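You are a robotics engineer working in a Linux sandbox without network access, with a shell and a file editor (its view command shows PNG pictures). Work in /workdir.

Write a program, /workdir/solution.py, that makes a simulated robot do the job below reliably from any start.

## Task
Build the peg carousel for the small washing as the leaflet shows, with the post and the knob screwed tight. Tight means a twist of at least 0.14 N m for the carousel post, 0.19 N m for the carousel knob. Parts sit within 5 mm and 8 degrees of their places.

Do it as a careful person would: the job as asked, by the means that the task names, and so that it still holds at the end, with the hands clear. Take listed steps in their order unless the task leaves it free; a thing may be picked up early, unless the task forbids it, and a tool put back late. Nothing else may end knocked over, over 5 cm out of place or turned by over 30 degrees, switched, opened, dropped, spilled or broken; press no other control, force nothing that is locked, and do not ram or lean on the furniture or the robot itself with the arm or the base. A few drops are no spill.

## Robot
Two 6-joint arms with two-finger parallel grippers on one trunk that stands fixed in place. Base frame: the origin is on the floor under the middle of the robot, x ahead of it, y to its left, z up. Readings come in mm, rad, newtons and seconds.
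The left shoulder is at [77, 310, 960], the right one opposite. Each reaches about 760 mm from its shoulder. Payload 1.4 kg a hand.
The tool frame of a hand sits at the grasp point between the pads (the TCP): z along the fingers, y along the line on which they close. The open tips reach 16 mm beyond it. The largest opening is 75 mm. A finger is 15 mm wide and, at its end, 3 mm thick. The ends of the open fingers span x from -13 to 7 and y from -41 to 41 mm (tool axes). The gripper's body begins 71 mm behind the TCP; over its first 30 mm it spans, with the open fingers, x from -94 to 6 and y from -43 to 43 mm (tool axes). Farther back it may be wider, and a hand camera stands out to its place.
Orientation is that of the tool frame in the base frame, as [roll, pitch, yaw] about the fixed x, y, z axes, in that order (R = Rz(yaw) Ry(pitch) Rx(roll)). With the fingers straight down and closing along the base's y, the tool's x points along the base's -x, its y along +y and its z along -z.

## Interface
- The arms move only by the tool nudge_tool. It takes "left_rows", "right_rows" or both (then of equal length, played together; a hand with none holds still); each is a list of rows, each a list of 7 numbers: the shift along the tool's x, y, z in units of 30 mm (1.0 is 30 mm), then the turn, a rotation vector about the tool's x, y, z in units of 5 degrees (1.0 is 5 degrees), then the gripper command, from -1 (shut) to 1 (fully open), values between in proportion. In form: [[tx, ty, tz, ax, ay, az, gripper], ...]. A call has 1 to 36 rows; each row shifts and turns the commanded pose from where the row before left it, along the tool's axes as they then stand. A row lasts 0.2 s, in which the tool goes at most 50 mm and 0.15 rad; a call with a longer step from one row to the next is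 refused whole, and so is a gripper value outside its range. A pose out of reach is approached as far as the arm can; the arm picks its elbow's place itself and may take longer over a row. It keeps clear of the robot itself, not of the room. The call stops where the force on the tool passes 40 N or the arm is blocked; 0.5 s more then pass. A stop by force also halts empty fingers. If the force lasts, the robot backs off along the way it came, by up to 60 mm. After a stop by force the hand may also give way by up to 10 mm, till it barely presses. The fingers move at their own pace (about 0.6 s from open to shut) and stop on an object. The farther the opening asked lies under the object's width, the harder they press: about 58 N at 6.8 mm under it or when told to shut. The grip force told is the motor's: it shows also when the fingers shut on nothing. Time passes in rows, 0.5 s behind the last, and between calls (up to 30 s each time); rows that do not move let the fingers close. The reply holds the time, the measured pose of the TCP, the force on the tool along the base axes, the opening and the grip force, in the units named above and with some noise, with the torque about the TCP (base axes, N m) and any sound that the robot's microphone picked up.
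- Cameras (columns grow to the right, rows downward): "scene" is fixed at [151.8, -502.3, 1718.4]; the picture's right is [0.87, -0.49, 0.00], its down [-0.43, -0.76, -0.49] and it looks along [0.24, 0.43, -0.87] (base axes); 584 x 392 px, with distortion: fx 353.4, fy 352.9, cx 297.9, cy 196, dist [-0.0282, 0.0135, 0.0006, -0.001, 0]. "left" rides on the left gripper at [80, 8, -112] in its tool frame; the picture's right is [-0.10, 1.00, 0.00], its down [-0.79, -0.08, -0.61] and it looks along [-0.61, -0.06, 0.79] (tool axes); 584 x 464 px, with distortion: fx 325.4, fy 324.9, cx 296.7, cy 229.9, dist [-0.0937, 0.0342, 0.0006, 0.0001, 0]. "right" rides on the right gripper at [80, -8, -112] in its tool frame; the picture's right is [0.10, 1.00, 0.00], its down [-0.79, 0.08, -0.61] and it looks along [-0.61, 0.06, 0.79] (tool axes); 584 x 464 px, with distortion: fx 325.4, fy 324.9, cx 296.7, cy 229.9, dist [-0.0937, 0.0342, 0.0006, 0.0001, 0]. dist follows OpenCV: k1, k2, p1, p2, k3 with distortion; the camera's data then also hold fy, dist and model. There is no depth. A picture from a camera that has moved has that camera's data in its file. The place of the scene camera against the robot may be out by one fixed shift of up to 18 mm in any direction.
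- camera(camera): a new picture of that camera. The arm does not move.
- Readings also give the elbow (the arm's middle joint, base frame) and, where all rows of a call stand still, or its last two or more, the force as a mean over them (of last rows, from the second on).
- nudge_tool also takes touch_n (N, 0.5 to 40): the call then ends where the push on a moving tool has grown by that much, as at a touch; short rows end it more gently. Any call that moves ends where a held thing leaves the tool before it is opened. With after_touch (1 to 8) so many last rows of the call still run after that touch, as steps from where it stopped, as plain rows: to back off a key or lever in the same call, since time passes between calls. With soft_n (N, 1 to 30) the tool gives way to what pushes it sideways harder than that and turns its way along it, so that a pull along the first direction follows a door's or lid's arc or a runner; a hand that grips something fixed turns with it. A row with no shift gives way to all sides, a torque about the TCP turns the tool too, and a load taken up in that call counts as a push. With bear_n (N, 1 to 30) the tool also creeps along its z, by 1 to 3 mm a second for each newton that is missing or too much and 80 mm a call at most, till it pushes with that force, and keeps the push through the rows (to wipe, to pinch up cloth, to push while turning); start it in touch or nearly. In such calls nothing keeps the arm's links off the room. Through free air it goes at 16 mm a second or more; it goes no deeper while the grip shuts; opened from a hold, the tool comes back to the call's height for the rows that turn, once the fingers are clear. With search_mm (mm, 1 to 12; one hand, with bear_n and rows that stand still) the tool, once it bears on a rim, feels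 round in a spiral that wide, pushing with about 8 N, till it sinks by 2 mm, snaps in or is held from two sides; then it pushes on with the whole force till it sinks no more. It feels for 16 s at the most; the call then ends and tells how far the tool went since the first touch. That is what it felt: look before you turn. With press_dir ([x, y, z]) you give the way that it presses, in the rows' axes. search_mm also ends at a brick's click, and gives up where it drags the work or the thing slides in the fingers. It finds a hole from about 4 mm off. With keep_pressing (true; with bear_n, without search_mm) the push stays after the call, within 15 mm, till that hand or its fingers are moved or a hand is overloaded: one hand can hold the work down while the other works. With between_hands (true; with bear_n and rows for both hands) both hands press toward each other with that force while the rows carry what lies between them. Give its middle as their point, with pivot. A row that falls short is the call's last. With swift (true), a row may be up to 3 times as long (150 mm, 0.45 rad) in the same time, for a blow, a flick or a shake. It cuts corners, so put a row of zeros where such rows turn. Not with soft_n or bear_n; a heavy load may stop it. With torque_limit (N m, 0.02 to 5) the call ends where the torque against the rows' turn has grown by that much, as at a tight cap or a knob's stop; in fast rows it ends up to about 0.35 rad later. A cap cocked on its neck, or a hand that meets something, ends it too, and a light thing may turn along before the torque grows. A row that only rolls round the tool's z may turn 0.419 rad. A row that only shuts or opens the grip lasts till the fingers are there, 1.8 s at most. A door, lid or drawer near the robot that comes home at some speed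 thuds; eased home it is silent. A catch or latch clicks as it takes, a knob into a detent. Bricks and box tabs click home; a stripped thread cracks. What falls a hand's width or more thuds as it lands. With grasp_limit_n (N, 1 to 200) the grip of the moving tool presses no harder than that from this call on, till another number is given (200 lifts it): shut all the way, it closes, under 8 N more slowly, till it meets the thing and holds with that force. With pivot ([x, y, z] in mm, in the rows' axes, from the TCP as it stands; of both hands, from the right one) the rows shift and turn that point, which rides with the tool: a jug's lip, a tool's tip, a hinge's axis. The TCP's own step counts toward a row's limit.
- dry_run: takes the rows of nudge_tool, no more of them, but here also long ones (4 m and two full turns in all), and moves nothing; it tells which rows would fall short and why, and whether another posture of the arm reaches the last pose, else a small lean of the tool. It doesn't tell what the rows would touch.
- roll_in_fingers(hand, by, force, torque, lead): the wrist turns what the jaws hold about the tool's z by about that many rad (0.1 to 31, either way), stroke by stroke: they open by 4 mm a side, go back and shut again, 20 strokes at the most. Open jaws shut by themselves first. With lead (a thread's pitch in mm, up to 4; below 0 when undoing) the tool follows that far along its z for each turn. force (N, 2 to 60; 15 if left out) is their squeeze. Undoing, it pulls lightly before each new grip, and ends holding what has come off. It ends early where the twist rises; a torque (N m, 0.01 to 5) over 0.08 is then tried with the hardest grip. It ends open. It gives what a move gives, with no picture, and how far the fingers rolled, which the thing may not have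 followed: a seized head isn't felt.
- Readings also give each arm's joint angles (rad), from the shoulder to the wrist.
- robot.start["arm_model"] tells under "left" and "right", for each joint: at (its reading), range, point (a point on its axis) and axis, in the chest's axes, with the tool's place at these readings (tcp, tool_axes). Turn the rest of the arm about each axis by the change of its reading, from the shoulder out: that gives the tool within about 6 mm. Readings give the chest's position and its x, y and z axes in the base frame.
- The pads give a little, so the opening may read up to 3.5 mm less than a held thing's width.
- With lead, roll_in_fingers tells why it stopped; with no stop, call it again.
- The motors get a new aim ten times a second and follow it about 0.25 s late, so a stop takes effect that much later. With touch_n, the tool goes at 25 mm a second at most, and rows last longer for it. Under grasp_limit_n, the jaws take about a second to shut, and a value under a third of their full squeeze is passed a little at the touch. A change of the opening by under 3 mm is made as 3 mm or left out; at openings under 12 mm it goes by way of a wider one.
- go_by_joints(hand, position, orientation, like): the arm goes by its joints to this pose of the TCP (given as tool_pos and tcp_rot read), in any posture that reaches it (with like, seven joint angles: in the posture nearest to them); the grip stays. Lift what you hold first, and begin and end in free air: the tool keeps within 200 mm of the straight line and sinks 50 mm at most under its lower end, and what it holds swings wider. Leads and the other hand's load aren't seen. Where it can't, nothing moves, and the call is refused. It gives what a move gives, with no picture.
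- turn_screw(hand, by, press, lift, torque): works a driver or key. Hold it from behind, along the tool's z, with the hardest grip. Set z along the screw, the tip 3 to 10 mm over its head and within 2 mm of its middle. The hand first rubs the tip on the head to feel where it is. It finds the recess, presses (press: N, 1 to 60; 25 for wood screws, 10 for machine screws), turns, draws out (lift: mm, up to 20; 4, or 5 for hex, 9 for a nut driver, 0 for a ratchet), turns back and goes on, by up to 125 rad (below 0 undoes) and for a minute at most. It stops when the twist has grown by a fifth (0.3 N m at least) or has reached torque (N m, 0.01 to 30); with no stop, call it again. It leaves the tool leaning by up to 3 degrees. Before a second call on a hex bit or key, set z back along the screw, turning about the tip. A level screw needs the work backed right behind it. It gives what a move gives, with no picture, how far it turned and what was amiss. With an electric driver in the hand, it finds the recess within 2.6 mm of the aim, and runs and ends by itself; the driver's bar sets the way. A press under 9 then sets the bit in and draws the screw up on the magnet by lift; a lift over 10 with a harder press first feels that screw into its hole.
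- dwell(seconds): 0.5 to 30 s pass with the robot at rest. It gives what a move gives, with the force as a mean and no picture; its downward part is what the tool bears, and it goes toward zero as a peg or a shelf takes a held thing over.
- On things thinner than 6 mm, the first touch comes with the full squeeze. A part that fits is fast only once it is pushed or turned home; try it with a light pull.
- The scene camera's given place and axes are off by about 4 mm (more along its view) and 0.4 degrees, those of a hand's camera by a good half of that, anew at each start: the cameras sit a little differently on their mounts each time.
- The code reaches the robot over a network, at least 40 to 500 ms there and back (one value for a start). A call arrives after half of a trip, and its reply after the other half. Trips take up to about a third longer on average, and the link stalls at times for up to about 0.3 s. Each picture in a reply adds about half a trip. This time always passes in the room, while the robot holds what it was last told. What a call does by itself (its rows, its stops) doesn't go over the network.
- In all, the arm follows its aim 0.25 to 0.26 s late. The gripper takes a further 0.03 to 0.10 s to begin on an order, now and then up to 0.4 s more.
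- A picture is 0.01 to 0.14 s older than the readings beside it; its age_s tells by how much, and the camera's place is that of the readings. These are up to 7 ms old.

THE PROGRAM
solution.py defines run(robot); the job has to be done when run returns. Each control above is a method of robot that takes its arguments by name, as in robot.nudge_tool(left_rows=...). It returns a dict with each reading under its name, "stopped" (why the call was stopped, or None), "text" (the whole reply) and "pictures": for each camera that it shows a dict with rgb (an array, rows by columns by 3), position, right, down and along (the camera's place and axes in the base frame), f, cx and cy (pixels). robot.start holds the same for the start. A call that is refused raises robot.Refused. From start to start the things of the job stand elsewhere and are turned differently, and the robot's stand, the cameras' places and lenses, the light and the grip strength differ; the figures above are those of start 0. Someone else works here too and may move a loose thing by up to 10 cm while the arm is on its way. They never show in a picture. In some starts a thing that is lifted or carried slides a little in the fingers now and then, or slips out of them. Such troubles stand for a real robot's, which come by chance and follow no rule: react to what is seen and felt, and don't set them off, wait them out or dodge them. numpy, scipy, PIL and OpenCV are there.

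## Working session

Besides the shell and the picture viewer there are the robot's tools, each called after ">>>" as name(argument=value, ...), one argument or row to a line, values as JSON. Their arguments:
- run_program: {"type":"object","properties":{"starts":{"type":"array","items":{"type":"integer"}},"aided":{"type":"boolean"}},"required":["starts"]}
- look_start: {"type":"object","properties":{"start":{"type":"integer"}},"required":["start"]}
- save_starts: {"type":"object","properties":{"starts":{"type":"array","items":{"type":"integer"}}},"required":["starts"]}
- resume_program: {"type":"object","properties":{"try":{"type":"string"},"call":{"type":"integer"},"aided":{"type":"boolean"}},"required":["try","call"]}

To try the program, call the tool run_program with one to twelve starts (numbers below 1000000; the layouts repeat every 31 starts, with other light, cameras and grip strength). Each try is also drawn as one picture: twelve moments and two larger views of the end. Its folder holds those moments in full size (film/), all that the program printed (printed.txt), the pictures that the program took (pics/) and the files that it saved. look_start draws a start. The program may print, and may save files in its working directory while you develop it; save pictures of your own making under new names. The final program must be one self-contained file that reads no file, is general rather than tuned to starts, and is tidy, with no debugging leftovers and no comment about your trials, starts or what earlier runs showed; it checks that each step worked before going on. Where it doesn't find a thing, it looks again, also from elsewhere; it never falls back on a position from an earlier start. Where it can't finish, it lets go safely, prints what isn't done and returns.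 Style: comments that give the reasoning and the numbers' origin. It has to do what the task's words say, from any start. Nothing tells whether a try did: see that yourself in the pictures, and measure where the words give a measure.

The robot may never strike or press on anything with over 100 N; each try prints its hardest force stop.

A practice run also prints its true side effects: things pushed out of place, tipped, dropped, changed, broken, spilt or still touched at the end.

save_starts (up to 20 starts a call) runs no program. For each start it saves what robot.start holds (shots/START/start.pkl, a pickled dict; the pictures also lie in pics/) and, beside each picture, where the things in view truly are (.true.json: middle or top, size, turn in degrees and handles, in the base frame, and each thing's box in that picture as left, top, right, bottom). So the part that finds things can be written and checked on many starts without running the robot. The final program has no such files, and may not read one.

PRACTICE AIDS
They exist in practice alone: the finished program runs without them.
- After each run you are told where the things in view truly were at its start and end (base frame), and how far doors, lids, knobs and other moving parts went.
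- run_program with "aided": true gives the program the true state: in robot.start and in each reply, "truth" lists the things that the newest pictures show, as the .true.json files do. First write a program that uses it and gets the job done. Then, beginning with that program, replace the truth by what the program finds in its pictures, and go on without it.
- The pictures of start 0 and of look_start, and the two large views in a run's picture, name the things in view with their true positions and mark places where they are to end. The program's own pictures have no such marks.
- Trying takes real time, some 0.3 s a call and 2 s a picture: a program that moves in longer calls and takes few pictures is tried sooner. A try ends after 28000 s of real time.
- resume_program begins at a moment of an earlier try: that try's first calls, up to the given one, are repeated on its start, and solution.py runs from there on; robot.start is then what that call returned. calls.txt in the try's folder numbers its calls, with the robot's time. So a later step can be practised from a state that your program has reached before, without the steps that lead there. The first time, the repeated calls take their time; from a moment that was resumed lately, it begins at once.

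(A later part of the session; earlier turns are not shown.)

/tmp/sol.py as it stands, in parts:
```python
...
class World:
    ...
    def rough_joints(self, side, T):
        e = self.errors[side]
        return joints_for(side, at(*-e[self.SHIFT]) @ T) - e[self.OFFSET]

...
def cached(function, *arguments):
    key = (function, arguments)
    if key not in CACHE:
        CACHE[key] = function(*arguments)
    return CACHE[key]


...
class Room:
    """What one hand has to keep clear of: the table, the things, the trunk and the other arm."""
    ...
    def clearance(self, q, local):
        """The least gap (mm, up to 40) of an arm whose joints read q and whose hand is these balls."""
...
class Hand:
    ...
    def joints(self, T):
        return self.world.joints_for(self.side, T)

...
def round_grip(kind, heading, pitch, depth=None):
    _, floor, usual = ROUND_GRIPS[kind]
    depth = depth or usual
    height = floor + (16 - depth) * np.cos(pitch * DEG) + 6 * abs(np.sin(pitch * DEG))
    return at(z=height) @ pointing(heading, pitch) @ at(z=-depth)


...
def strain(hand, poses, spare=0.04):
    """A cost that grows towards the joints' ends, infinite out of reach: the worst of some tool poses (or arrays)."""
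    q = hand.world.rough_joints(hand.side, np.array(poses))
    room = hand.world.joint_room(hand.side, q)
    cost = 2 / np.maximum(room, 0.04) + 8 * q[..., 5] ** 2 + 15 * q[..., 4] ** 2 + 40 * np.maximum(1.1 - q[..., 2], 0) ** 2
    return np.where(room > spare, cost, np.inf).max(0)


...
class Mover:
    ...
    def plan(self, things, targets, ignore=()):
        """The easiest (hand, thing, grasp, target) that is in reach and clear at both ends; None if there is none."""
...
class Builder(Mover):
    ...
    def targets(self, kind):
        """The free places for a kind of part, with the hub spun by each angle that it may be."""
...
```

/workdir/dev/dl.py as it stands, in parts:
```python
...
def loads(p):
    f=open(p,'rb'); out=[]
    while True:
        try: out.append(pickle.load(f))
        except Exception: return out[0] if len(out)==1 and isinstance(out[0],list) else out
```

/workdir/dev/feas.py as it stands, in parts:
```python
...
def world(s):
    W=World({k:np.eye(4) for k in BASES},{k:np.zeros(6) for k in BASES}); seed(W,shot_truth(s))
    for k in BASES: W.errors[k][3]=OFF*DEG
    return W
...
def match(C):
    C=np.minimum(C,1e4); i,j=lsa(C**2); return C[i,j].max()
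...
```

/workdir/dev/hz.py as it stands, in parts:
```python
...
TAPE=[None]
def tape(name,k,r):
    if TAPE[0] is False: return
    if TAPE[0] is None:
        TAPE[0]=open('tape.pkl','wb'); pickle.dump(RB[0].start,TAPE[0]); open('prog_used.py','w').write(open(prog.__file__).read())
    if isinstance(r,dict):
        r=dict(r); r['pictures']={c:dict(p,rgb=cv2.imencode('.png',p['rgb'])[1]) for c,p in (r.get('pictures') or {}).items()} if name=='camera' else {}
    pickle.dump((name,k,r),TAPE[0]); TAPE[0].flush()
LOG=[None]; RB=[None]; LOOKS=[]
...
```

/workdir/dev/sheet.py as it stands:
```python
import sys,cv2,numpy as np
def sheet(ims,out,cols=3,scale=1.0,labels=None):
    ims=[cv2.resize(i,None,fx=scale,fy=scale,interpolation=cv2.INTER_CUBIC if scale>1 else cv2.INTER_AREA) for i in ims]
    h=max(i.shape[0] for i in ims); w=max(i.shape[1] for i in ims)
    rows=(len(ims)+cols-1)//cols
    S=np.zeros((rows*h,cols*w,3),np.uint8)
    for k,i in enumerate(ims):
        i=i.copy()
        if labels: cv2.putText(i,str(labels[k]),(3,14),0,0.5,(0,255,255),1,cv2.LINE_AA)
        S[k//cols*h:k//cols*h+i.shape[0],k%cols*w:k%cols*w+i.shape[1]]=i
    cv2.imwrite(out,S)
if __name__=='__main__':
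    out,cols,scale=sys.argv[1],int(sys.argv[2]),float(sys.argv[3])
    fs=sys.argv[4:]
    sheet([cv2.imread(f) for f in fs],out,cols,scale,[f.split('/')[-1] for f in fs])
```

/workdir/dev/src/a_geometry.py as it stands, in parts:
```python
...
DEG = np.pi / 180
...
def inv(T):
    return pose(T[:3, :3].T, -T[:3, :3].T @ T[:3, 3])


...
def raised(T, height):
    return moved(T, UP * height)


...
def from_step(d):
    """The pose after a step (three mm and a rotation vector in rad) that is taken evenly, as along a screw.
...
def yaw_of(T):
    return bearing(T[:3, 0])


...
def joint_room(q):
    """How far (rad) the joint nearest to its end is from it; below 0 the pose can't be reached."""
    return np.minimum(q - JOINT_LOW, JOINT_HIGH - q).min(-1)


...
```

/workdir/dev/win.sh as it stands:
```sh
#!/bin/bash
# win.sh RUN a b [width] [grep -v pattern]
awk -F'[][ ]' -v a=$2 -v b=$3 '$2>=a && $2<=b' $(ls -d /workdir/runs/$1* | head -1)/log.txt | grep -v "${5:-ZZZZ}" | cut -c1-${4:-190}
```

```bash
cd /workdir/dev; ./win.sh 036_start34 918 1100 200 "find \|plan \|TEXT\|arrive\|^\[[0-9 s]*\] look"; ./win.sh 036_start34 918 960 200 "find \|TEXT\|hover\|probe"
```

```text
[918 1685s] after True [-0.32 -0.02 -0.08  0.02 -0.18 -0.29]
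[918 1685s] CHECKPOINT 14 918
[918 1685s] ===== fitting the peg
[929 1704s] in hand [-1.26 -0.37 -0.27 -0.65  1.47  0.21]
[932 1720s] view None
[933 1720s] turn [0.64 0.61 0.61 0.48 0.84 0.85 0.85 0.84 0.83 0.43 0.52 0.59]
[937 1725s] hover [-0.83 -0.18 59.8 ] aside [0. 0.]
[941 1730s] hover [ 0.19 -0.7  52.72] aside [0. 0.]
[945 1734s] hover [ 0.54 -0.71 52.52] aside [0. 0.]
[949 1738s] hover [-0.35 -0.78 53.77] aside [0. 0.]
[953 1743s] hover [-0.29 -0.16 52.95] aside [0. 0.]
[965 1755s] probe [-0.28 -1.01 39.85] [1.4, 4.4, 2.8]
[967 1759s] pushed [-1.7  -2.32  3.57] [-0.1, 2.2, 4.6]
[969 1761s] pushed [-0.53  1.96  2.03] [-0.2, 1.2, 7.1]
[971 1763s] pushed [-0.31  3.08  1.81] [-1.4, -3.9, 4.1]
[976 1770s] hover [-0.86 -4.9  51.18] aside [ 0.12 -0.6 ]
[980 1774s] hover [-0.84  1.14 53.37] aside [ 0.12 -0.6 ]
[984 1779s] hover [-0.48 -0.45 53.3 ] aside [ 0.12 -0.6 ]
[996 1791s] probe [ 0.05  2.32 51.21] [-0.3, 0.6, 8.2]
[997 1794s] view None
[998 1794s] turn [0.6  0.63 0.63 0.51 0.56 0.85 0.85 0.84 0.84 0.47 0.56 0.63]
[1002 1799s] hover [-1.36  0.06 52.85] aside [ 0.8  -0.96]
[1006 1803s] hover [ 0.29 -0.3  53.22] aside [ 0.8  -0.96]
[1010 1808s] hover [ 1.02 -0.81 53.22] aside [ 0.8  -0.96]
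[1022 1820s] probe [ 0.83  1.74 51.16] [0.2, 1.6, 6.9]
[1027 1826s] hover [ 0.21  4.51 52.9 ] aside [-0.65 -1.18]
[1031 1830s] hover [-0.15 -0.91 52.91] aside [-0.65 -1.18]
[1043 1843s] probe [ 0.04  0.87 51.28] [-1.0, -0.2, 6.1]
[1044 1846s] view None
[1045 1846s] turn [0.6  0.65 0.64 0.52 0.57 0.87 0.87 0.86 0.86 0.49 0.53 0.64]
[1049 1851s] hover [-1.96  3.76 52.37] aside [-0.24 -0.61]
[1053 1855s] hover [-0.9 -1.8 52.4] aside [-0.24 -0.61]
[1057 1860s] hover [-1.07 -1.05 52.89] aside [-0.24 -0.61]
[1061 1864s] hover [-0.55 -0.7  53.16] aside [-0.24 -0.61]
[1073 1876s] probe [-0.13  0.6  51.18] [-0.5, -0.5, 6.4]
[1078 1882s] hover [ 1.17  2.23 52.54] aside [-0.19 -1.97]
[1082 1887s] hover [ 0.23 -1.16 52.96] aside [-0.19 -1.97]
[1086 1891s] hover [-0.11 -0.98 53.34] aside [-0.19 -1.97]
[1090 1895s] hover [ 0.36 -1.51 53.62] aside [-0.19 -1.97]
[1094 1900s] hover [-0.34  2.99 52.26] aside [-0.19 -1.97]
[1094 1900s] TROUBLE the peg can't be lined up
[1095 1900s] ===== fitting the peg
[1096 1904s] view None
[1097 1904s] turn [0.63 0.63 0.63 0.48 0.54 0.87 0.87 0.86 0.86 0.53 0.51 0.63]
[918 1685s] look 241 right fing 0.80/0.0 hub 0.71/0.1 disc 0.67/0.4 arm 0.83/0.9 arm 0.91/1.8 knob 0.84/0.3 arm 0.89/0.9 peg 0.83/1.5 arm 0.94/0.9
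[918 1685s] look 242 left dish 0.90/1.2 disc 0.75/0.4 hub 0.84/0.2 arm t 0.76/0.8 arm 0.91/0.2 arm 0.96/1.4 peg 0.85/0.5 arm 0.85/1.0
[918 1685s] after True [-0.32 -0.02 -0.08  0.02 -0.18 -0.29]
[918 1685s] CHECKPOINT 14 918
[918 1685s] ===== fitting the peg
[918 1685s] plan 49.13 right peg grasp 30 spin 0 2
[921 1695s] look 243 right peg t 0.79/3.9 peg 0.78/0.1 peg 0.68/0.0 peg 0.77/0.1
[924 1699s] arrive right [ 22.  25. 107.  17. -15. -29.] [-1.  1.  1. -1.  1.  1.] [ 0.08 -0.08  0.13 -0.18 -0.29  0.01] miss [-0.3  0.1 -0.3]
[925 1699s] look 244 right peg t 0.79/0.6 peg 0.78/0.1 peg 0.77/0.0 peg 0.78/0.1
[929 1704s] look 245 right peg t 0.80/0.8 peg* 0.74/1.0 peg 0.82/0.1 peg 0.88/0.1
[929 1704s] in hand [-1.26 -0.37 -0.27 -0.65  1.47  0.21]
[932 1720s] view None
[933 1720s] look 246 right disc 0.78/3.5 hub 0.82/0.1 arm 0.88/0.8 peg* 0.85/1.5 arm 0.92/0.2 arm 0.81/0.6 knob 0.78/0.1 peg 0.85/0.3
[933 1720s] turn [0.64 0.61 0.61 0.48 0.84 0.85 0.85 0.84 0.83 0.43 0.52 0.59]
[936 1725s] arrive right [72. 33. 52. 58.  7. 12.] [-1.  1. -1.  1.  1.  1.] [-0.74  2.84 -2.45  2.01  2.16  1.56] miss [-2.1 -2.1 12.6]
[937 1725s] look 247 right disc 0.73/1.1 hub 0.81/0.2 arm 0.90/0.6 peg* 0.84/0.5 arm 0.93/0.2 arm 0.80/0.2 knob 0.82/0.1 peg 0.87/0.2
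[940 1730s] arrive right [72. 33. 52. 58.  8. 11.] [-1.  1. -1.  1.  1.  1.] [-0.51  1.1  -0.66  0.54  1.42  0.36] miss [-1.  -1.1  5.8]
[941 1730s] look 248 right disc 0.81/0.7 hub 0.79/0.2 arm 0.88/0.4 peg* 0.83/0.3 arm 0.91/0.1 arm 0.80/0.1 peg 0.87/0.2 knob 0.80/0.1
[944 1734s] arrive right [72. 33. 52. 58.  8. 11.] [-1.  1. -1.  1.  1.  1.] [-0.3   1.25 -1.03  0.75  0.88  0.67] miss [-1.1 -1.5  5.4]
[945 1734s] look 249 right disc 0.81/1.1 hub 0.82/0.2 arm 0.86/0.2 peg* 0.83/0.2 arm 0.92/0.1 arm 0.80/0.0 peg 0.84/0.1 knob 0.80/0.1
[948 1738s] arrive right [72. 33. 52. 58.  8. 11.] [-1.  1. -1.  1.  1.  1.] [-0.38  1.65 -1.52  1.02  1.21  0.62] miss [-1.  -2.2  6.2]
[949 1738s] look 250 right disc 0.74/0.7 hub 0.80/0.1 arm 0.89/0.3 peg* 0.82/0.2 arm 0.92/0.2 arm 0.81/0.0 peg 0.84/0.1 knob 0.79/0.0
[952 1743s] arrive right [72. 33. 53. 58.  8. 11.] [-1.  1. -1.  1.  1.  1.] [-0.4   1.14 -0.75  0.62  1.05  0.77] miss [-1.4 -1.   5.8]
[953 1743s] look 251 right disc 0.80/0.1 hub 0.83/0.1 arm 0.88/0.2 peg* 0.82/0.1 arm 0.93/0.1 arm 0.80/0.0 peg 0.84/0.1 knob 0.76/0.0
```

```bash
cd /workdir/dev; cat > st.py <<'E'
import sys,glob,re,collections
import numpy as np
rows=collections.defaultdict(list)
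for pat in sys.argv[1:]:
  for d in sorted(glob.glob('/workdir/runs/%s*'%pat)):
    cur=None
    for l in open(d+'/log.txt'):
        m=re.match(r'\[(\d+) (\d+)s\] (.*)',l)
        if not m: continue
        n,t,s=int(m[1]),int(m[2]),m[3]
        if s.startswith('====='):
            cur=dict(kind=s.split()[-1],run=d.split('/')[-1],n=n,view=None,hov=0,probe=0,push=[],tr='') if 'fitting' in s else None
            if cur: rows[cur['kind']].append(cur)
        elif cur:
            if s.startswith('view') and cur['view'] is None: cur['view']='None' not in s
            if s.startswith('hover'): cur['hov']+=1
            if s.startswith('probe'): cur['probe']+=1
            if s.startswith(('probe','pushed')): cur['last']=s[:45]
            if s.startswith('TROUBLE'): cur['tr']=s[8:50]
for k,R in rows.items():
    for v in (True,False):
        r=[x for x in R if x['view'] is v]
        if r: print(k,'view' if v else 'BLIND',len(r),'probes',dict(sorted(collections.Counter(x['probe'] for x in r).items())),'hover %.1f'%np.mean([x['hov'] for x in r]))
    for x in R:
        if x['probe']>2 or x['tr']: print('    ',x['run'],x['n'],x['view'],x['probe'],x['tr'])
E
python3 st.py 035 036
```

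```text
dish view 18 probes {0: 10, 1: 8} hover 2.9
dish BLIND 1 probes {0: 1} hover 22.0
     035_start3 39 False 0 the dish doesn't go in
     035_start8 40 None 0 the dish isn't where it was
     036_start10 57 True 0 the dish can't be lined up
     036_start10 101 True 0 the dish can't be lined up
post view 18 probes {0: 9, 1: 9} hover 5.3
     035_start7 82 True 0 the post doesn't go in
     035_start7 344 True 0 the post has come off
     035_start7 434 None 0 no post is to be found where a hand can ta
     035_start7 436 None 0 no post is to be found where a hand can ta
     035_start7 438 None 0 no post is to be found where a hand can ta
     035_start7 466 None 0 no post is to be found where a hand can ta
     036_start10 162 True 1 the post has come off
     036_start10 302 None 0 no post is to be found where a hand can ta
     036_start10 362 None 0 no post is to be found where a hand can ta
     036_start10 369 None 0 no post is to be found where a hand can ta
     036_start14 99 None 0 the post sits so in the fingers that it ca
     036_start14 114 True 1 the post sits so in the fingers that it ca
hub view 14 probes {1: 14} hover 2.4
     035_start13 204 None 0 the hand met something
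arm view 79 probes {1: 73, 2: 2, 3: 3, 5: 1} hover 2.8
     035_start0 454 None 0 the arm isn't where it was
     035_start0 462 None 0 the arm isn't where it was
     035_start0 469 None 0 the arm isn't where it was
     035_start12 481 True 3 
     035_start13 309 True 5 
     035_start28 355 True 3 
     035_start3 481 None 0 the arm isn't where it was
     035_start3 490 None 0 the arm isn't where it was
     035_start3 502 None 0 the arm isn't where it was
     035_start3 514 None 0 the arm isn't where it was
     035_start3 528 None 0 the arm isn't where it was
     036_start14 621 True 3 
     036_start30 305 None 0 the arm sits so in the fingers that it can
     036_start30 336 None 0 the arm sits so in the fingers that it can
disc view 14 probes {0: 1, 1: 13} hover 2.4
     036_start60 577 True 0 there is no room for the hand
     036_start60 597 None 0 the disc sits so in the fingers that it ca
knob view 12 probes {0: 6, 1: 6} hover 2.5
     036_start14 776 None 0 no knob is to be found where a hand can ta
     036_start14 779 None 0 no knob is to be found where a hand can ta
     036_start14 780 None 0 no knob is to be found where a hand can ta
     036_start14 782 None 0 no knob is to be found where a hand can ta
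peg view 61 probes {0: 1, 1: 47, 2: 1, 3: 1, 4: 1, 7: 7, 8: 1, 12: 1, 13: 1} hover 7.0
peg BLIND 10 probes {1: 2, 2: 1, 5: 2, 7: 4, 8: 1} hover 16.8
     035_start0 781 False 7 the peg doesn't go in
     035_start0 958 False 7 the peg doesn't go in
     035_start0 1130 False 7 the peg doesn't go in
     035_start28 828 True 7 the peg doesn't go in
     035_start28 1041 True 7 the peg doesn't go in
     035_start28 1250 True 7 the peg doesn't go in
     035_start28 1444 True 13 the arm fell short of a pose
     035_start28 1785 True 0 the peg or its place can't be made out
     035_start28 1792 True 3 
     035_start29 821 True 7 the peg doesn't go in
     035_start29 1014 True 7 the peg doesn't go in
     035_start29 1188 True 7 the peg doesn't go in
     035_start29 1389 True 8 the peg doesn't go in
     035_start29 1647 True 12 the peg doesn't go in
     035_start8 899 True 7 
     036_start23 920 None 0 the peg slipped out of the fingers
     036_start30 890 True 4 
     036_start30 1194 None 0 the hand met something
     036_start30 1212 None 0 no peg is to be found where a hand can tak
     036_start30 1215 None 0 no peg is to be found where a hand can tak
     036_start30 1217 None 0 no peg is to be found where a hand can tak
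     036_start34 918 False 5 the peg can't be lined up
     036_start34 1095 False 7 the peg doesn't go in
     036_start34 1276 False 8 the peg doesn't go in
     036_start60 976 False 5 
```

```bash
cd /workdir/runs; for d in 03[3-6]_*; do awk -v d=$d '/=====/{k=$NF} /\] spin /{print d,k,$0} /\] spun /{print "      ",$0}' $d/log.txt; done | cut -c1-100 | paste - - | cut -c1-150; for d in 03[56]_*; do awk -v d=$d '/=====/{k=$NF; v=""} /\] view/{if(v=="")v=$4} /\] arrive/{if(k=="peg" && v!="" && v!="x"){print d,(v=="None"?"BLIND":"view"),$4,$5,$6,$7,$8,$9,$10; v="x"}}' $d/log.txt; done | sed 's/\[ */[/' | awk '{print $2,$3,$4}' | tr -d '[' | sort -k2,2 -k3,3n | awk '{printf "%s%s%s ",substr($2,1,1),$3,($1=="BLIND"?"B":"")}'
```

```text
033_start9 arm [947 1143s] spin 90 90.0 left	       [959 1164s] spun 152.29
033_start9 arm [1120 1333s] spin 130 130.0 left	       [1133 1358s] spun -80.7
035_start0 arm [480 713s] spin -140 -140.0 left	       [495 742s] spun -72.66
035_start12 arm [377 684s] spin 80 80.0 left	       [389 708s] spun 151.46
035_start12 arm [428 764s] spin 70 70.0 left	       [441 790s] spun -141.68
035_start12 arm [481 854s] spin 70 70.0 left	       [494 882s] spun -75.52
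035_start13 arm [466 680s] spin 90 90.0 left	       [480 703s] spun -160.15
035_start13 arm [581 820s] spin 130 130.0 left	       [595 850s] spun -29.06
035_start28 arm [430 658s] spin 60 60.0 left	       [443 680s] spun 148.38
035_start28 arm [487 733s] spin 130 130.0 left	       [500 762s] spun -84.72
035_start29 arm [368 609s] spin -70 -70.0 left	       [380 629s] spun -6.76
035_start29 arm [471 758s] spin -60 -60.0 left	       [484 782s] spun -63.27
035_start29 arm [524 838s] spin -60 -60.0 left	       [537 861s] spun -121.79
035_start8 arm [351 539s] spin -60 -60.0 left	       [364 562s] spun 32.04
035_start8 arm [404 618s] spin -60 -60.0 left	       [417 638s] spun -25.95
035_start8 arm [456 687s] spin -70 -70.0 left	       [469 708s] spun -93.6
035_start8 arm [508 762s] spin -70 -70.0 left	       [521 784s] spun -163.81
036_start14 arm [443 710s] spin -60 -60.0 left	       [456 734s] spun 18.0
036_start14 arm [506 796s] spin -70 -70.0 left	       [519 818s] spun -49.36
036_start14 arm [565 878s] spin -60 -60.0 left	       [578 903s] spun -106.09
036_start14 arm [621 960s] spin -70 -70.0 left	       [634 984s] spun -170.4
036_start19 arm [460 911s] spin -110 -110.0 left	       [473 946s] spun -30.97
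036_start23 arm [451 676s] spin -130 -130.0 left	       [464 704s] spun -47.61
036_start23 arm [507 759s] spin -70 -70.0 left	       [520 782s] spun -112.95
036_start30 arm [305 541s] spin 20 20.0 left	       [318 561s] spun 91.32
036_start30 arm [352 610s] spin 20 20.0 right	       [365 626s] spun 111.09
036_start30 arm [375 639s] spin 40 36.36 right	       [387 654s] spun 146.8
036_start30 arm [515 818s] spin 60 60.0 left	       [528 841s] spun -156.57
036_start30 arm [575 904s] spin 130 130.0 left	       [588 934s] spun -27.68
036_start34 arm [325 711s] spin -10 -10.0 left	       [338 732s] spun 51.09
036_start34 arm [338 732s] spin -10 -10.0 left	       [350 747s] spun 43.51
036_start38 arm [392 736s] spin 60 60.0 left	       [404 760s] spun 132.43
036_start38 arm [446 821s] spin 70 70.0 left	       [459 847s] spun -161.58
036_start38 arm [505 917s] spin 70 70.0 left	       [518 944s] spun -95.98
036_start60 arm [360 632s] spin -90 -90.0 left	       [372 651s] spun -25.48
036_start60 arm [516 824s] spin -100 -100.0 left	       [529 848s] spun -121.48
036_start60 peg [1199 1716s] spin -70 -70.0 left	       [1213 1741s] spun 163.91
l-50. l-46. l-45. l-39. l-38. l-36. l-36. l-35. l-35. l-35. l-33. l-32. l-30. l-30. l-29. l-29. l-28. l-28. l-26. l-24. l-23. l-21. l-20. l-20. l-19. l-19. l-19. l-14. l-14. l-12. l-11. l-9. l-8. l-7. l-7. l-6. l-4. l-3. l-2. l-1. l1. l3. l4. l5.B l5. l7. l8. l9. l9. l10. l11. l11. l11. l15. l15. l15. l19. l20. l26.B l30. r40. r53. r62.B r62.B r63.B r65.B r67.B r72.B r72.B r73.B 
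```

```bash
cd /workdir/dev; ./win.sh 036_start14 28 52 170 "TEXT\|look"; ./win.sh 036_start14 99 200 170 "TEXT\|look\|hover" | head -24; echo; ./win.sh 036_start60 577 620 170 "TEXT\|look\|hover"; echo; ./win.sh 036_start30 305 390 170 "TEXT\|look\|hover"
```

```text
[28 93s] find arm [114  85] 0.65/1.0/0 0.86/1.0/0 0.54/1.0/10 0.64/1.0/10 0.48/1.0/90 0.53/1.0/90 0.52/1.0/90 0.43/1.0/90
[28 93s] find arm [149  50] 0.50/1.0/0 0.83/1.0/0 0.41/1.0/10 0.50/1.0/10 0.41/1.0/90 0.46/1.0/90 0.44/1.0/90 0.46/1.0/90
[28 93s] find arm [128  69] 0.58/1.0/0 0.86/1.0/0 0.48/1.0/10 0.55/1.0/10 0.52/1.0/90 0.49/1.0/90 0.48/1.0/90 0.50/1.0/90
[28 93s] find knob [108  91] 0.88/0.9/0
[28 93s] tray arm tray [502.14 621.1 ] -95.25 6 7 0.85
[28 93s] missing [] []
[28 93s] SURVEY hub:8 dish:8 peg:8 foot:9 peg:8 peg:8 disc:9 peg:8 peg:8 peg tray post peg:8 leaflet arm:9 arm:9 arm:9 arm:8 arm:9 arm:9 knob arm tray
[28 93s] CHECKPOINT 00f 28
[28 93s] ===== placing the foot
[30 103s] turn [0.68 0.84 0.82 0.79 0.64 0.66 0.68 0.58 0.77 0.79 0.79 0.59]
[32 112s] turn [1.3  1.53 1.6  1.65 1.51 1.36 1.26 1.24 1.64 1.63 1.4  1.15]
[34 117s] turn [1.84 2.39 2.47 2.3  1.99 1.97 1.96 1.96 2.33 2.12 2.1  1.82]
[36 121s] turn [2.45 3.19 3.29 3.09 2.49 2.62 2.62 2.64 3.   2.86 2.86 2.5 ]
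[36 121s] foot [484.02 286.42] [401.67 291.96] 529.26 1623.77 104
[36 121s] plan 9.36 left foot grasp 0 spin 0 2
[43 146s] arrive left [-2. 54. 64. 66.  0.  2.] [-1.  1.  1. -1.  1. -1.] [ 0.08  0.01 -0.09  0.32 -0.09 -0.16] miss [ 0.9 -0.5 -0.5]
[52 155s] CHECKPOINT 00 52
[52 155s] ===== fitting the dish
[52 155s] plan 18.7 left dish grasp 0 spin 0 3
[99 208s] after True [ 0.79 -0.41  0.06  0.01 -0.   -0.  ]
[99 208s] CHECKPOINT 01 99
[99 208s] ===== fitting the post
[99 208s] plan 124.9 right post grasp 60 spin 0 2
[105 219s] arrive right [23. 28. 96. -5. -7. -3.] [-1.  1. -1.  1.  1. -1.] [ 0.01  0.01 -0.1   0.18  0.11  0.14] miss [ 0.1 -0.3 -0.1]
[110 224s] in hand [-0.12  0.21 -0.52  0.85  0.39 -0.02]
[110 224s] TROUBLE the post sits so in the fingers that it can't be brought in
[114 230s] ===== fitting the post
[114 230s] TROUBLE the post sits so in the fingers that it can't be brought in
[119 240s] view [ 0.41 -0.89 -0.21]
[124 244s] arrive right [23. 30. 87.  2. -7. -3.] [ 1.  1.  1. -1. -1.  1.] [ 1.24  1.62  0.54 -2.51 -2.19  0.96] miss [-2.8 -7.1 11.7]
[127 251s] view [ 0.92 -0.34 -0.21]
[131 255s] arrive right [23. 30. 87.  2. -7. -3.] [ 1.  1.  1. -1. -1.  1.] [ 0.67  0.88  0.12 -0.76 -0.85  0.63] miss [-0.2 -4.3  7.2]
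[134 262s] view [ 0.22 -0.92 -0.34]
[138 266s] arrive right [23. 30. 87.  2. -7. -3.] [ 1.  1.  1. -1. -1.  1.] [ 0.74  1.01  0.31 -0.96 -1.12  0.77] miss [-0.1 -4.1  9.2]
[156 286s] view [ 0.92 -0.34 -0.21]
[157 286s] probe [-0.4   0.46 36.19] [-1.0, -1.1, 0.0]
[159 289s] pushed [-0.38 -0.28  0.11] [0.2, 0.7, -0.6]
[162 292s] ===== fitting the post
[162 292s] plan 138.45 left post grasp 60 spin 0 2
[170 308s] arrive left [-37.  53.  54.  16.   7.   4.] [ 1.  1. -1.  1. -1.  1.] [-0.13 -0.1   0.31 -0.15  0.35 -0.07] miss [ 0.7 -0.   0.8]
[175 313s] in hand [ 0.04 -0.24 -1.05 -0.56  0.2  -0.13]
[177 327s] view [ 0.01  0.98 -0.21]
[182 331s] arrive left [-10. -16. 142.  -0.  22.  13.] [-1.  1.  1. -1.  1.  1.] [-0.83  1.74  2.1  -4.41  2.51  1.65] miss [-2.9 -0.2 10.7]

[577 906s] after True [-0.63  0.59 -2.47  0.54  2.83  0.09]
[577 906s] CHECKPOINT 09 577
[577 906s] ===== fitting the disc
[577 906s] plan 52.6 right disc grasp 40 spin 0 2
[583 914s] arrive right [  8.  24. 129. -14.   6.   1.] [ 1.  1. -1.  1. -1. -1.] [ 0.06  0.01  0.06 -0.05 -0.22  0.03] miss [0.1 0.3 0.3]
[588 919s] in hand [ 0.17 -0.08 -0.17  0.21  0.09  0.14]
[592 935s] view [ 0.76 -0.61 -0.21]
[594 935s] TROUBLE there is no room for the hand
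[597 939s] ===== fitting the disc
[597 939s] TROUBLE the disc sits so in the fingers that it can't be brought in
[604 951s] arrive right [  8.  28. 120.  -3.   7.   4.] [-1.  1.  1. -1.  1.  1.] [ 0.08 -0.07 -0.12 -0.09  0.05 -0.07] miss [-1.3 -1.  -1.3]
[608 954s] arrive right [  8.  28. 120.  -3.   7.   4.] [-1.  1.  1. -1.  1.  1.] [-0.04  0.01 -0.02 -0.04 -0.04  0.18] miss [-0.5  0.5 -0.2]
[612 957s] ===== fitting the disc
[612 957s] plan 54.43 right disc grasp 40 spin 0 2
[617 963s] arrive right [  4.  25. 127. -10.  18.  16.] [ 1.  1. -1. -1. -1. -1.] [ 0.01 -0.1   0.18  0.   -0.04 -0.03] miss [0.9 0.  0.1]

[305 541s] after True [-1.02 -0.15 -3.1   0.12  3.25 -0.14]
[305 541s] CHECKPOINT 04 305
[305 541s] ===== fitting the arm
[305 541s] plan 116.99 left arm grasp 0 spin 20 3
[305 541s] spin 20 20.0 left
[311 553s] arrive left [-17.  11.  90.  66.   8.  29.] [ 1.  1.  1. -1. -1. -1.] [ 0.05  0.1  -0.14  0.19 -0.01  0.14] miss [ 0.  -0.2 -0.1]
[318 561s] spun 91.32
[318 561s] plan 83.17 left arm grasp 0 spin 0 2
[324 572s] arrive left [43. 54. 68. 58. -2. 45.] [ 1.  1.  1. -1. -1. -1.] [-0.01 -0.07  0.1  -0.03 -0.13  0.01] miss [-0.2  0.5 -0.2]
[329 576s] in hand [-0.8   0.53 -0.61  1.99 -0.03 -0.06]
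[329 576s] TROUBLE the arm sits so in the fingers that it can't be brought in
[336 592s] ===== fitting the arm
[336 592s] TROUBLE the arm sits so in the fingers that it can't be brought in
[344 602s] arrive left [42. 55. 65. 61. -0. 46.] [ 1.  1.  1. -1. -1. -1.] [-0.07 -0.18  0.08  0.2   0.14  0.22] miss [ 0.3  0.7 -1.1]
[348 606s] arrive left [42. 55. 65. 61. -0. 46.] [ 1.  1.  1. -1. -1. -1.] [ 0.05  0.29 -0.42  0.31 -0.23 -0.23] miss [-0.2  0.   0.2]
[352 610s] ===== fitting the arm
[352 610s] plan 115.11 left arm grasp 0 spin 20 6
[352 610s] spin 20 20.0 right
[358 618s] arrive right [ 60.  37.  64.  39. -17. -24.] [-1.  1. -1.  1.  1.  1.] [ 0.06  0.11 -0.22  0.29  0.03  0.15] miss [ 0.6 -0.   0.3]
[365 626s] spun 111.09
[365 626s] plan 86.74 left arm grasp 0 spin 0 2
[370 634s] arrive left [40. 49. 77. 54. -2. 49.] [ 1.  1.  1. -1. -1. -1.] [-0.03  0.2  -0.53  0.49 -0.08  0.12] miss [-0.7 -0.  -0.8]
[375 639s] in hand [ 1.24 -0.1  -0.32  1.95  0.07 -0.46]
[375 639s] spin 40 36.36 right
[380 646s] arrive right [52. 29. 83. 14. -1. -4.] [-1.  1. -1. -1.  1. -1.] [ 0.05 -0.03  0.1  -0.36  0.06 -0.1 ] miss [ 0.2 -1.  -0.6]
[387 654s] spun 146.8
```

```bash
cd /workdir/dev; cat > t30.py <<'E'
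from hz import *
import hz
hz.TAPE[0]=False; hz.LOG[0]=sys.stdout
def load(run,ck):
    M,n=pickle.load(open('/workdir/runs/%s/ck_%s.pkl'%(run,ck),'rb'))
    for t in M.world.things: t.shape=SHAPES[t.kind]
    return M
if __name__=='__main__':
  for run,ck,kind,off in (('036_start14','01','post',[-0.12,0.21,-0.52,0.85,0.39,-0.02]),('036_start60','09','disc',[.17,-.08,-.17,.21,.09,.14])):
    M=load(run,ck); W=M.world
    h,th,g,tg=M.plan(W.all(kind),M.targets(kind))
    T=tg.T@g.T; drop=HEIGHTS[kind][1]
    print(run,h.side,[ (h.joints(P)/DEG).round(0) for P in (T,T@BACK,raised(T,drop))],[round(float(W.joint_room(h.side,h.joints(P))),3) for P in (T,T@BACK,raised(T,drop))],[round(float(W.joint_room(h.side,W.rough_joints(h.side,P))),3) for P in (T,T@BACK,raised(T,drop))])
    th.T=inv(g.T)@from_step(np.array(off)*[1,1,1,DEG,DEG,DEG]); th.holder=h.side
    local=cached(hand_balls,round(g.width+16)); R=Room(h,(),())
    for t in M.targets(kind):
        T=t.T@inv(th.T); poses=[raised(T,3),raised(T,3)@BACK,raised(T,drop)]
        rm=[round(float(W.joint_room(h.side,W.rough_joints(h.side,P))),3) for P in poses]
        if min(rm)>0: print(round(yaw_of(t.T)),rm,[round(R.clearance(h.joints(P),local),1) for P in poses])
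E
python3 t30.py; sed -n '/^def joint_room/,/^$/p;/^RANGE/p' src/a_geometry.py; grep -n "LIMITS\|RANGE" src/a_geometry.py | head
```

```text
 plan 124.9 right post grasp 60 spin 0 2
036_start14 right [array([60., 59., 39., 22., -2.,  0.]), array([60., 48., 55., 16., -2.,  0.]), array([60., 61., 30., 28., -2.,  0.])] [0.183, 0.462, 0.026] [0.197, 0.477, 0.04]
 plan 52.6 right disc grasp 40 spin 0 2
036_start60 right [array([52., 37., 59., 42.,  6., -0.]), array([52., 32., 61., 45.,  6.,  0.]), array([52., 40., 46., 52.,  6., -0.])] [0.533, 0.574, 0.321] [0.532, 0.574, 0.321]
14 [0.383, 0.405, 0.129] [np.float64(6.7), np.float64(31.5), np.float64(28.4)]
29 [0.503, 0.542, 0.303] [np.float64(6.9), np.float64(31.5), np.float64(28.4)]
44 [0.52, 0.561, 0.325] [np.float64(8.9), np.float64(31.5), np.float64(28.4)]
59 [0.44, 0.469, 0.217] [np.float64(7.1), np.float64(31.6), np.float64(28.5)]
def joint_room(q):
    """How far (rad) the joint nearest to its end is from it; below 0 the pose can't be reached."""
    return np.minimum(q - JOINT_LOW, JOINT_HIGH - q).min(-1)
```

```bash
cd /workdir/dev; ./win.sh 036_start60 586 612 230 "TEXT" | head -14; python3 - <<'E'
from dl import *
T=loads('/workdir/runs/036_start60/tape.pkl')
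for i in (588,593,594,596,597,601): 
    print(i,T[i][0],[(t['centre'],t['tilt']) for t in T[i][2].get('truth',[]) if t['name'] in('clamp disc',)])
E
```

```text
[588 919s] look 162 right disc* 0.86/0.7 peg t 0.83/1.3 peg 0.83/0.2 peg 0.87/0.1
[588 919s] in hand [ 0.17 -0.08 -0.17  0.21  0.09  0.14]
[592 935s] view [ 0.76 -0.61 -0.21]
[594 935s] look 163 left fing 0.94/0.0 hub 0.85/1.2 disc* 0.51/1.1 disc* 0.84/3.2 dish 0.83/0.6 arm 0.91/0.4 arm 0.94/0.2 arm 0.88/0.3 arm 0.81/0.1 arm 0.89/0.2
[594 935s] look 164 right hub 0.72/1.7 disc* 0.79/1.3 arm 0.79/0.6 arm 0.86/0.1 arm 0.69/0.2 arm 0.85/0.2 arm 0.75/0.1
[594 935s] TROUBLE there is no room for the hand
[595 935s] look 165 right hub 0.73/0.1 disc* 0.82/0.2 arm 0.80/0.2 arm 0.86/0.0 arm 0.69/0.1 arm 0.88/0.1 arm 0.78/0.1
[597 939s] look 166 left fing 0.81/0.0 hub 0.82/0.4 disc* 0.85/0.3 dish 0.90/0.3 arm 0.90/0.3 arm 0.93/0.1 arm 0.93/0.1 arm 0.87/0.0 arm 0.83/0.1 post 0.76(c0.5)/0.2 arm 0.79/0.1
[597 939s] ===== fitting the disc
[597 939s] TROUBLE the disc sits so in the fingers that it can't be brought in
[598 939s] look 167 right hub 0.72/0.1 disc* 0.78/0.2 arm 0.81/0.2 arm 0.85/0.0 arm 0.70/0.1 arm 0.89/0.1 arm 0.80/0.0
[599 939s] look 168 left fing 0.82/0.0 hub 0.82/0.1 disc* 0.85/0.1 dish 0.90/0.1 arm 0.89/0.1 arm 0.92/0.0 arm 0.92/0.1 arm 0.86/0.0 arm 0.83/0.1 post 0.78(c0.5)/0.1 arm 0.79/0.0
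[601 948s] look 169 right disc* 0.88/0.1 peg t 0.81/4.5 peg 0.89/0.1 peg 0.91/0.0 peg 0.96/0.1
[604 951s] arrive right [  8.  28. 120.  -3.   7.   4.] [-1.  1.  1. -1.  1.  1.] [ 0.08 -0.07 -0.12 -0.09  0.05 -0.07] miss [-1.3 -1.  -1.3]
588 camera [([491.0, -223.0, 788.0], 0)]
593 camera [([394.0, 159.0, 1007.0], 6)]
594 camera [([394.0, 159.0, 1007.0], 6)]
596 nudge_tool [([394.0, 159.0, 1007.0], 6)]
597 camera [([394.0, 159.0, 1007.0], 6)]
601 camera [([490.0, -221.0, 797.0], 0)]
```

```bash
cd /workdir/dev; cat > t31.py <<'E'
from t30 import *
M=load('036_start14','10'); W=M.world; th=W.one('knob'); print(th.T[:3,3],W.one('foot').T[:3,3],W.one('leaflet').T[:3,3],W.one('arm tray').T[:3,3],yaw_of(W.one('arm tray').T))
h=M.hands['left']; R=Room(h,[th],()); local=cached(hand_balls,50)
for g in cached(grasps,'knob',False):
    T=th.T@g.T; P=(T,T@BACK,raised(T,12),raised(T,25)); s=strain(h,P)
    rm=[round(float(W.joint_room('left',W.rough_joints('left',p))),3) for p in P]
    if min(rm)>-0.03: print(g.cost,round(yaw_of(g.T)),rm,[round(R.clearance(h.joints(p),local),1) for p in P],(h.joints(T)/DEG).round())
print(JOINT_LOW/DEG,JOINT_HIGH/DEG,W.errors['left'][:9]/np.r_[[DEG]*6,1,1,1])
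E
python3 t31.py; grep -n "leaflet" src/b_shapes.py | cut -c1-200
```

```text
[639.81 607.78 760.56] [419.16 300.09 755.02] [689.43 286.02 755.  ] [505.6  621.96 761.15] -95.67005495711183
50 180 [0.304, 0.534, 0.299, 0.288] [np.float64(0.1), np.float64(12.6), np.float64(9.6), np.float64(17.6)] [ 32.  73.  45.  20. -24. -22.]
50 -165 [0.484, 0.702, 0.481, 0.474] [np.float64(-21.4), np.float64(0.1), np.float64(-9.4), np.float64(3.6)] [ 30.  69.  55.  10. -11. -10.]
50 -150 [0.523, 0.741, 0.52, 0.514] [np.float64(-7.2), np.float64(15.2), np.float64(-0.8), np.float64(9.4)] [27. 68. 58.  8.  3.  2.]
50 -135 [0.444, 0.663, 0.44, 0.433] [np.float64(-8.9), np.float64(9.3), np.float64(2.2), np.float64(14.8)] [24. 70. 53. 12. 16. 14.]
50 -120 [0.19, 0.437, 0.183, 0.169] [np.float64(-10.9), np.float64(5.6), np.float64(0.9), np.float64(10.2)] [22. 77. 38. 25. 29. 27.]
60 180 [0.616, 0.809, 0.62, 0.621] [np.float64(-26.7), np.float64(-10.7), np.float64(-14.7), np.float64(-1.6)] [ 34.  69.  63.  -3. -29. -19.]
60 -165 [0.759, 0.961, 0.764, 0.765] [np.float64(-29.0), np.float64(-25.1), np.float64(-29.0), np.float64(-23.2)] [ 31.  65.  71. -12. -13.  -8.]
60 -150 [0.792, 0.996, 0.797, 0.799] [np.float64(-27.0), np.float64(-11.1), np.float64(-15.0), np.float64(-7.6)] [ 27.  64.  73. -14.   3.   2.]
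60 -135 [0.725, 0.924, 0.73, 0.731] [np.float64(-27.1), np.float64(-20.4), np.float64(-19.3), np.float64(-10.6)] [ 23.  66.  69. -10.  19.  11.]
60 -120 [0.537, 0.727, 0.54, 0.541] [np.float64(-27.9), np.float64(-23.9), np.float64(-23.9), np.float64(-15.5)] [20. 70. 58.  1. 34. 22.]
60 -105 [0.049, 0.292, 0.052, 0.047] [np.float64(-38.6), np.float64(-13.3), np.float64(-28.8), np.float64(-18.6)] [18. 83. 30. 27. 47. 37.]
60 165 [0.286, 0.484, 0.288, 0.287] [np.float64(-26.5), np.float64(-10.4), np.float64(-14.5), np.float64(-1.5)] [ 36.  77.  44.  16. -42. -32.]
[-143.24  -87.09   28.07  -87.09  -87.09 -116.88] [143.24 116.88 173.61  87.09  87.09 116.88] [-0.04 -0.54 -0.28 -3.91 -0.12 -0.13 -6.84  1.91  1.84]
208:           "leaflet": Shape().box(0, 10, -250, 250, 0, 330, turn(y=15)).rect(0, 10, 500, 0)}
```

```bash
cd /workdir/dev; sed -n '/^def hand_balls/,/^def link_balls/p' src/b_shapes.py | cut -c1-170; cat > t31.py <<'E'
from t30 import *
M=load('036_start14','10'); W=M.world; th=W.one('knob')
h=M.hands['left']; R=Room(h,[th],()); local=cached(hand_balls,50)
for rise in (0,6):
 for pitch in (35,40,45,50,55):
  out=[]
  for hd in range(-200,-100,10):
    T=th.T@at(z=rise)@round_grip('knob',hd+180,pitch); P=(T,T@BACK,raised(T,12),raised(T,25))
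    rm=min(float(W.joint_room('left',W.rough_joints('left',p))) for p in P)
    out.append('%.2f/%3.0f'%(rm,min(R.clearance(h.joints(p),local) for p in P)) if rm>0 else '   -    ')
  print(rise,pitch,*out)
E
python3 t31.py
```

```text
def hand_balls(opening):
    """Balls (x, y, z, radius) that cover the fingers, the gripper's body and the camera on its stalk."""
    balls = []
    table = np.array(FINGER)[::-1]
    for z in (16, 12, 8, 4, 0, -5, -10, -16, -23, -30, -38, -47, -56, -64):
        x0, x1, thick = (np.interp(z, table[:, 0], table[:, k]) for k in (1, 2, 3))
        for x, y, s in itertools.product(np.linspace(x0, x1, 2 + int((x1 - x0) / (6 - z / 7))), (0, thick), (-1, 1)):
            balls.append((x, s * (opening / 2 + y), z, 0))
    balls = [(x, y, z, max(0, -z / 12)) for x, y, z, _ in balls]  # farther from the tips, more room is left
    balls += [(x, y, z, 15) for x in range(-84, 1, 21) for y in (-33, -11, 11, 33) for z in (-72, -90)]
    balls += [(-44, 0, z, 38) for z in (-105, -135, -165)] + [(x, 0, -114, 15) for x in (-5, 10, 25, 40, 55)]
    return np.array(balls + [(84, 0, -117, 29)])


def link_balls(points, axes):
0 35    -        -        -        -        -        -        -        -        -        -    
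0 40    -        -        -        -        -        -        -        -        -        -    
0 45    -        -        -     0.18/ -7 0.27/ -8 0.29/ -0 0.24/  1 0.09/  0    -        -    
0 50    -        -     0.29/  0 0.43/-19 0.50/-21 0.51/ -7 0.47/ -3 0.37/-11 0.17/-11    -    
0 55    -     0.26/-13 0.48/-13 0.60/-22 0.66/-29 0.67/-14 0.64/-14 0.55/-25 0.39/-23 0.06/-26
6 35    -        -        -        -        -        -        -        -        -        -    
6 40    -        -        -        -        -        -        -        -        -        -    
6 45    -        -        -     0.17/ -1 0.26/ -2 0.28/  4 0.23/  4 0.08/  2    -        -    
6 50    -        -     0.28/  6 0.43/-14 0.50/-15 0.51/ -4 0.47/  1 0.37/ -5 0.16/ -5    -    
6 55    -     0.26/ -7 0.48/ -7 0.60/-22 0.66/-29 0.67/ -8 0.64/ -8 0.55/-19 0.39/-18 0.05/-21
```

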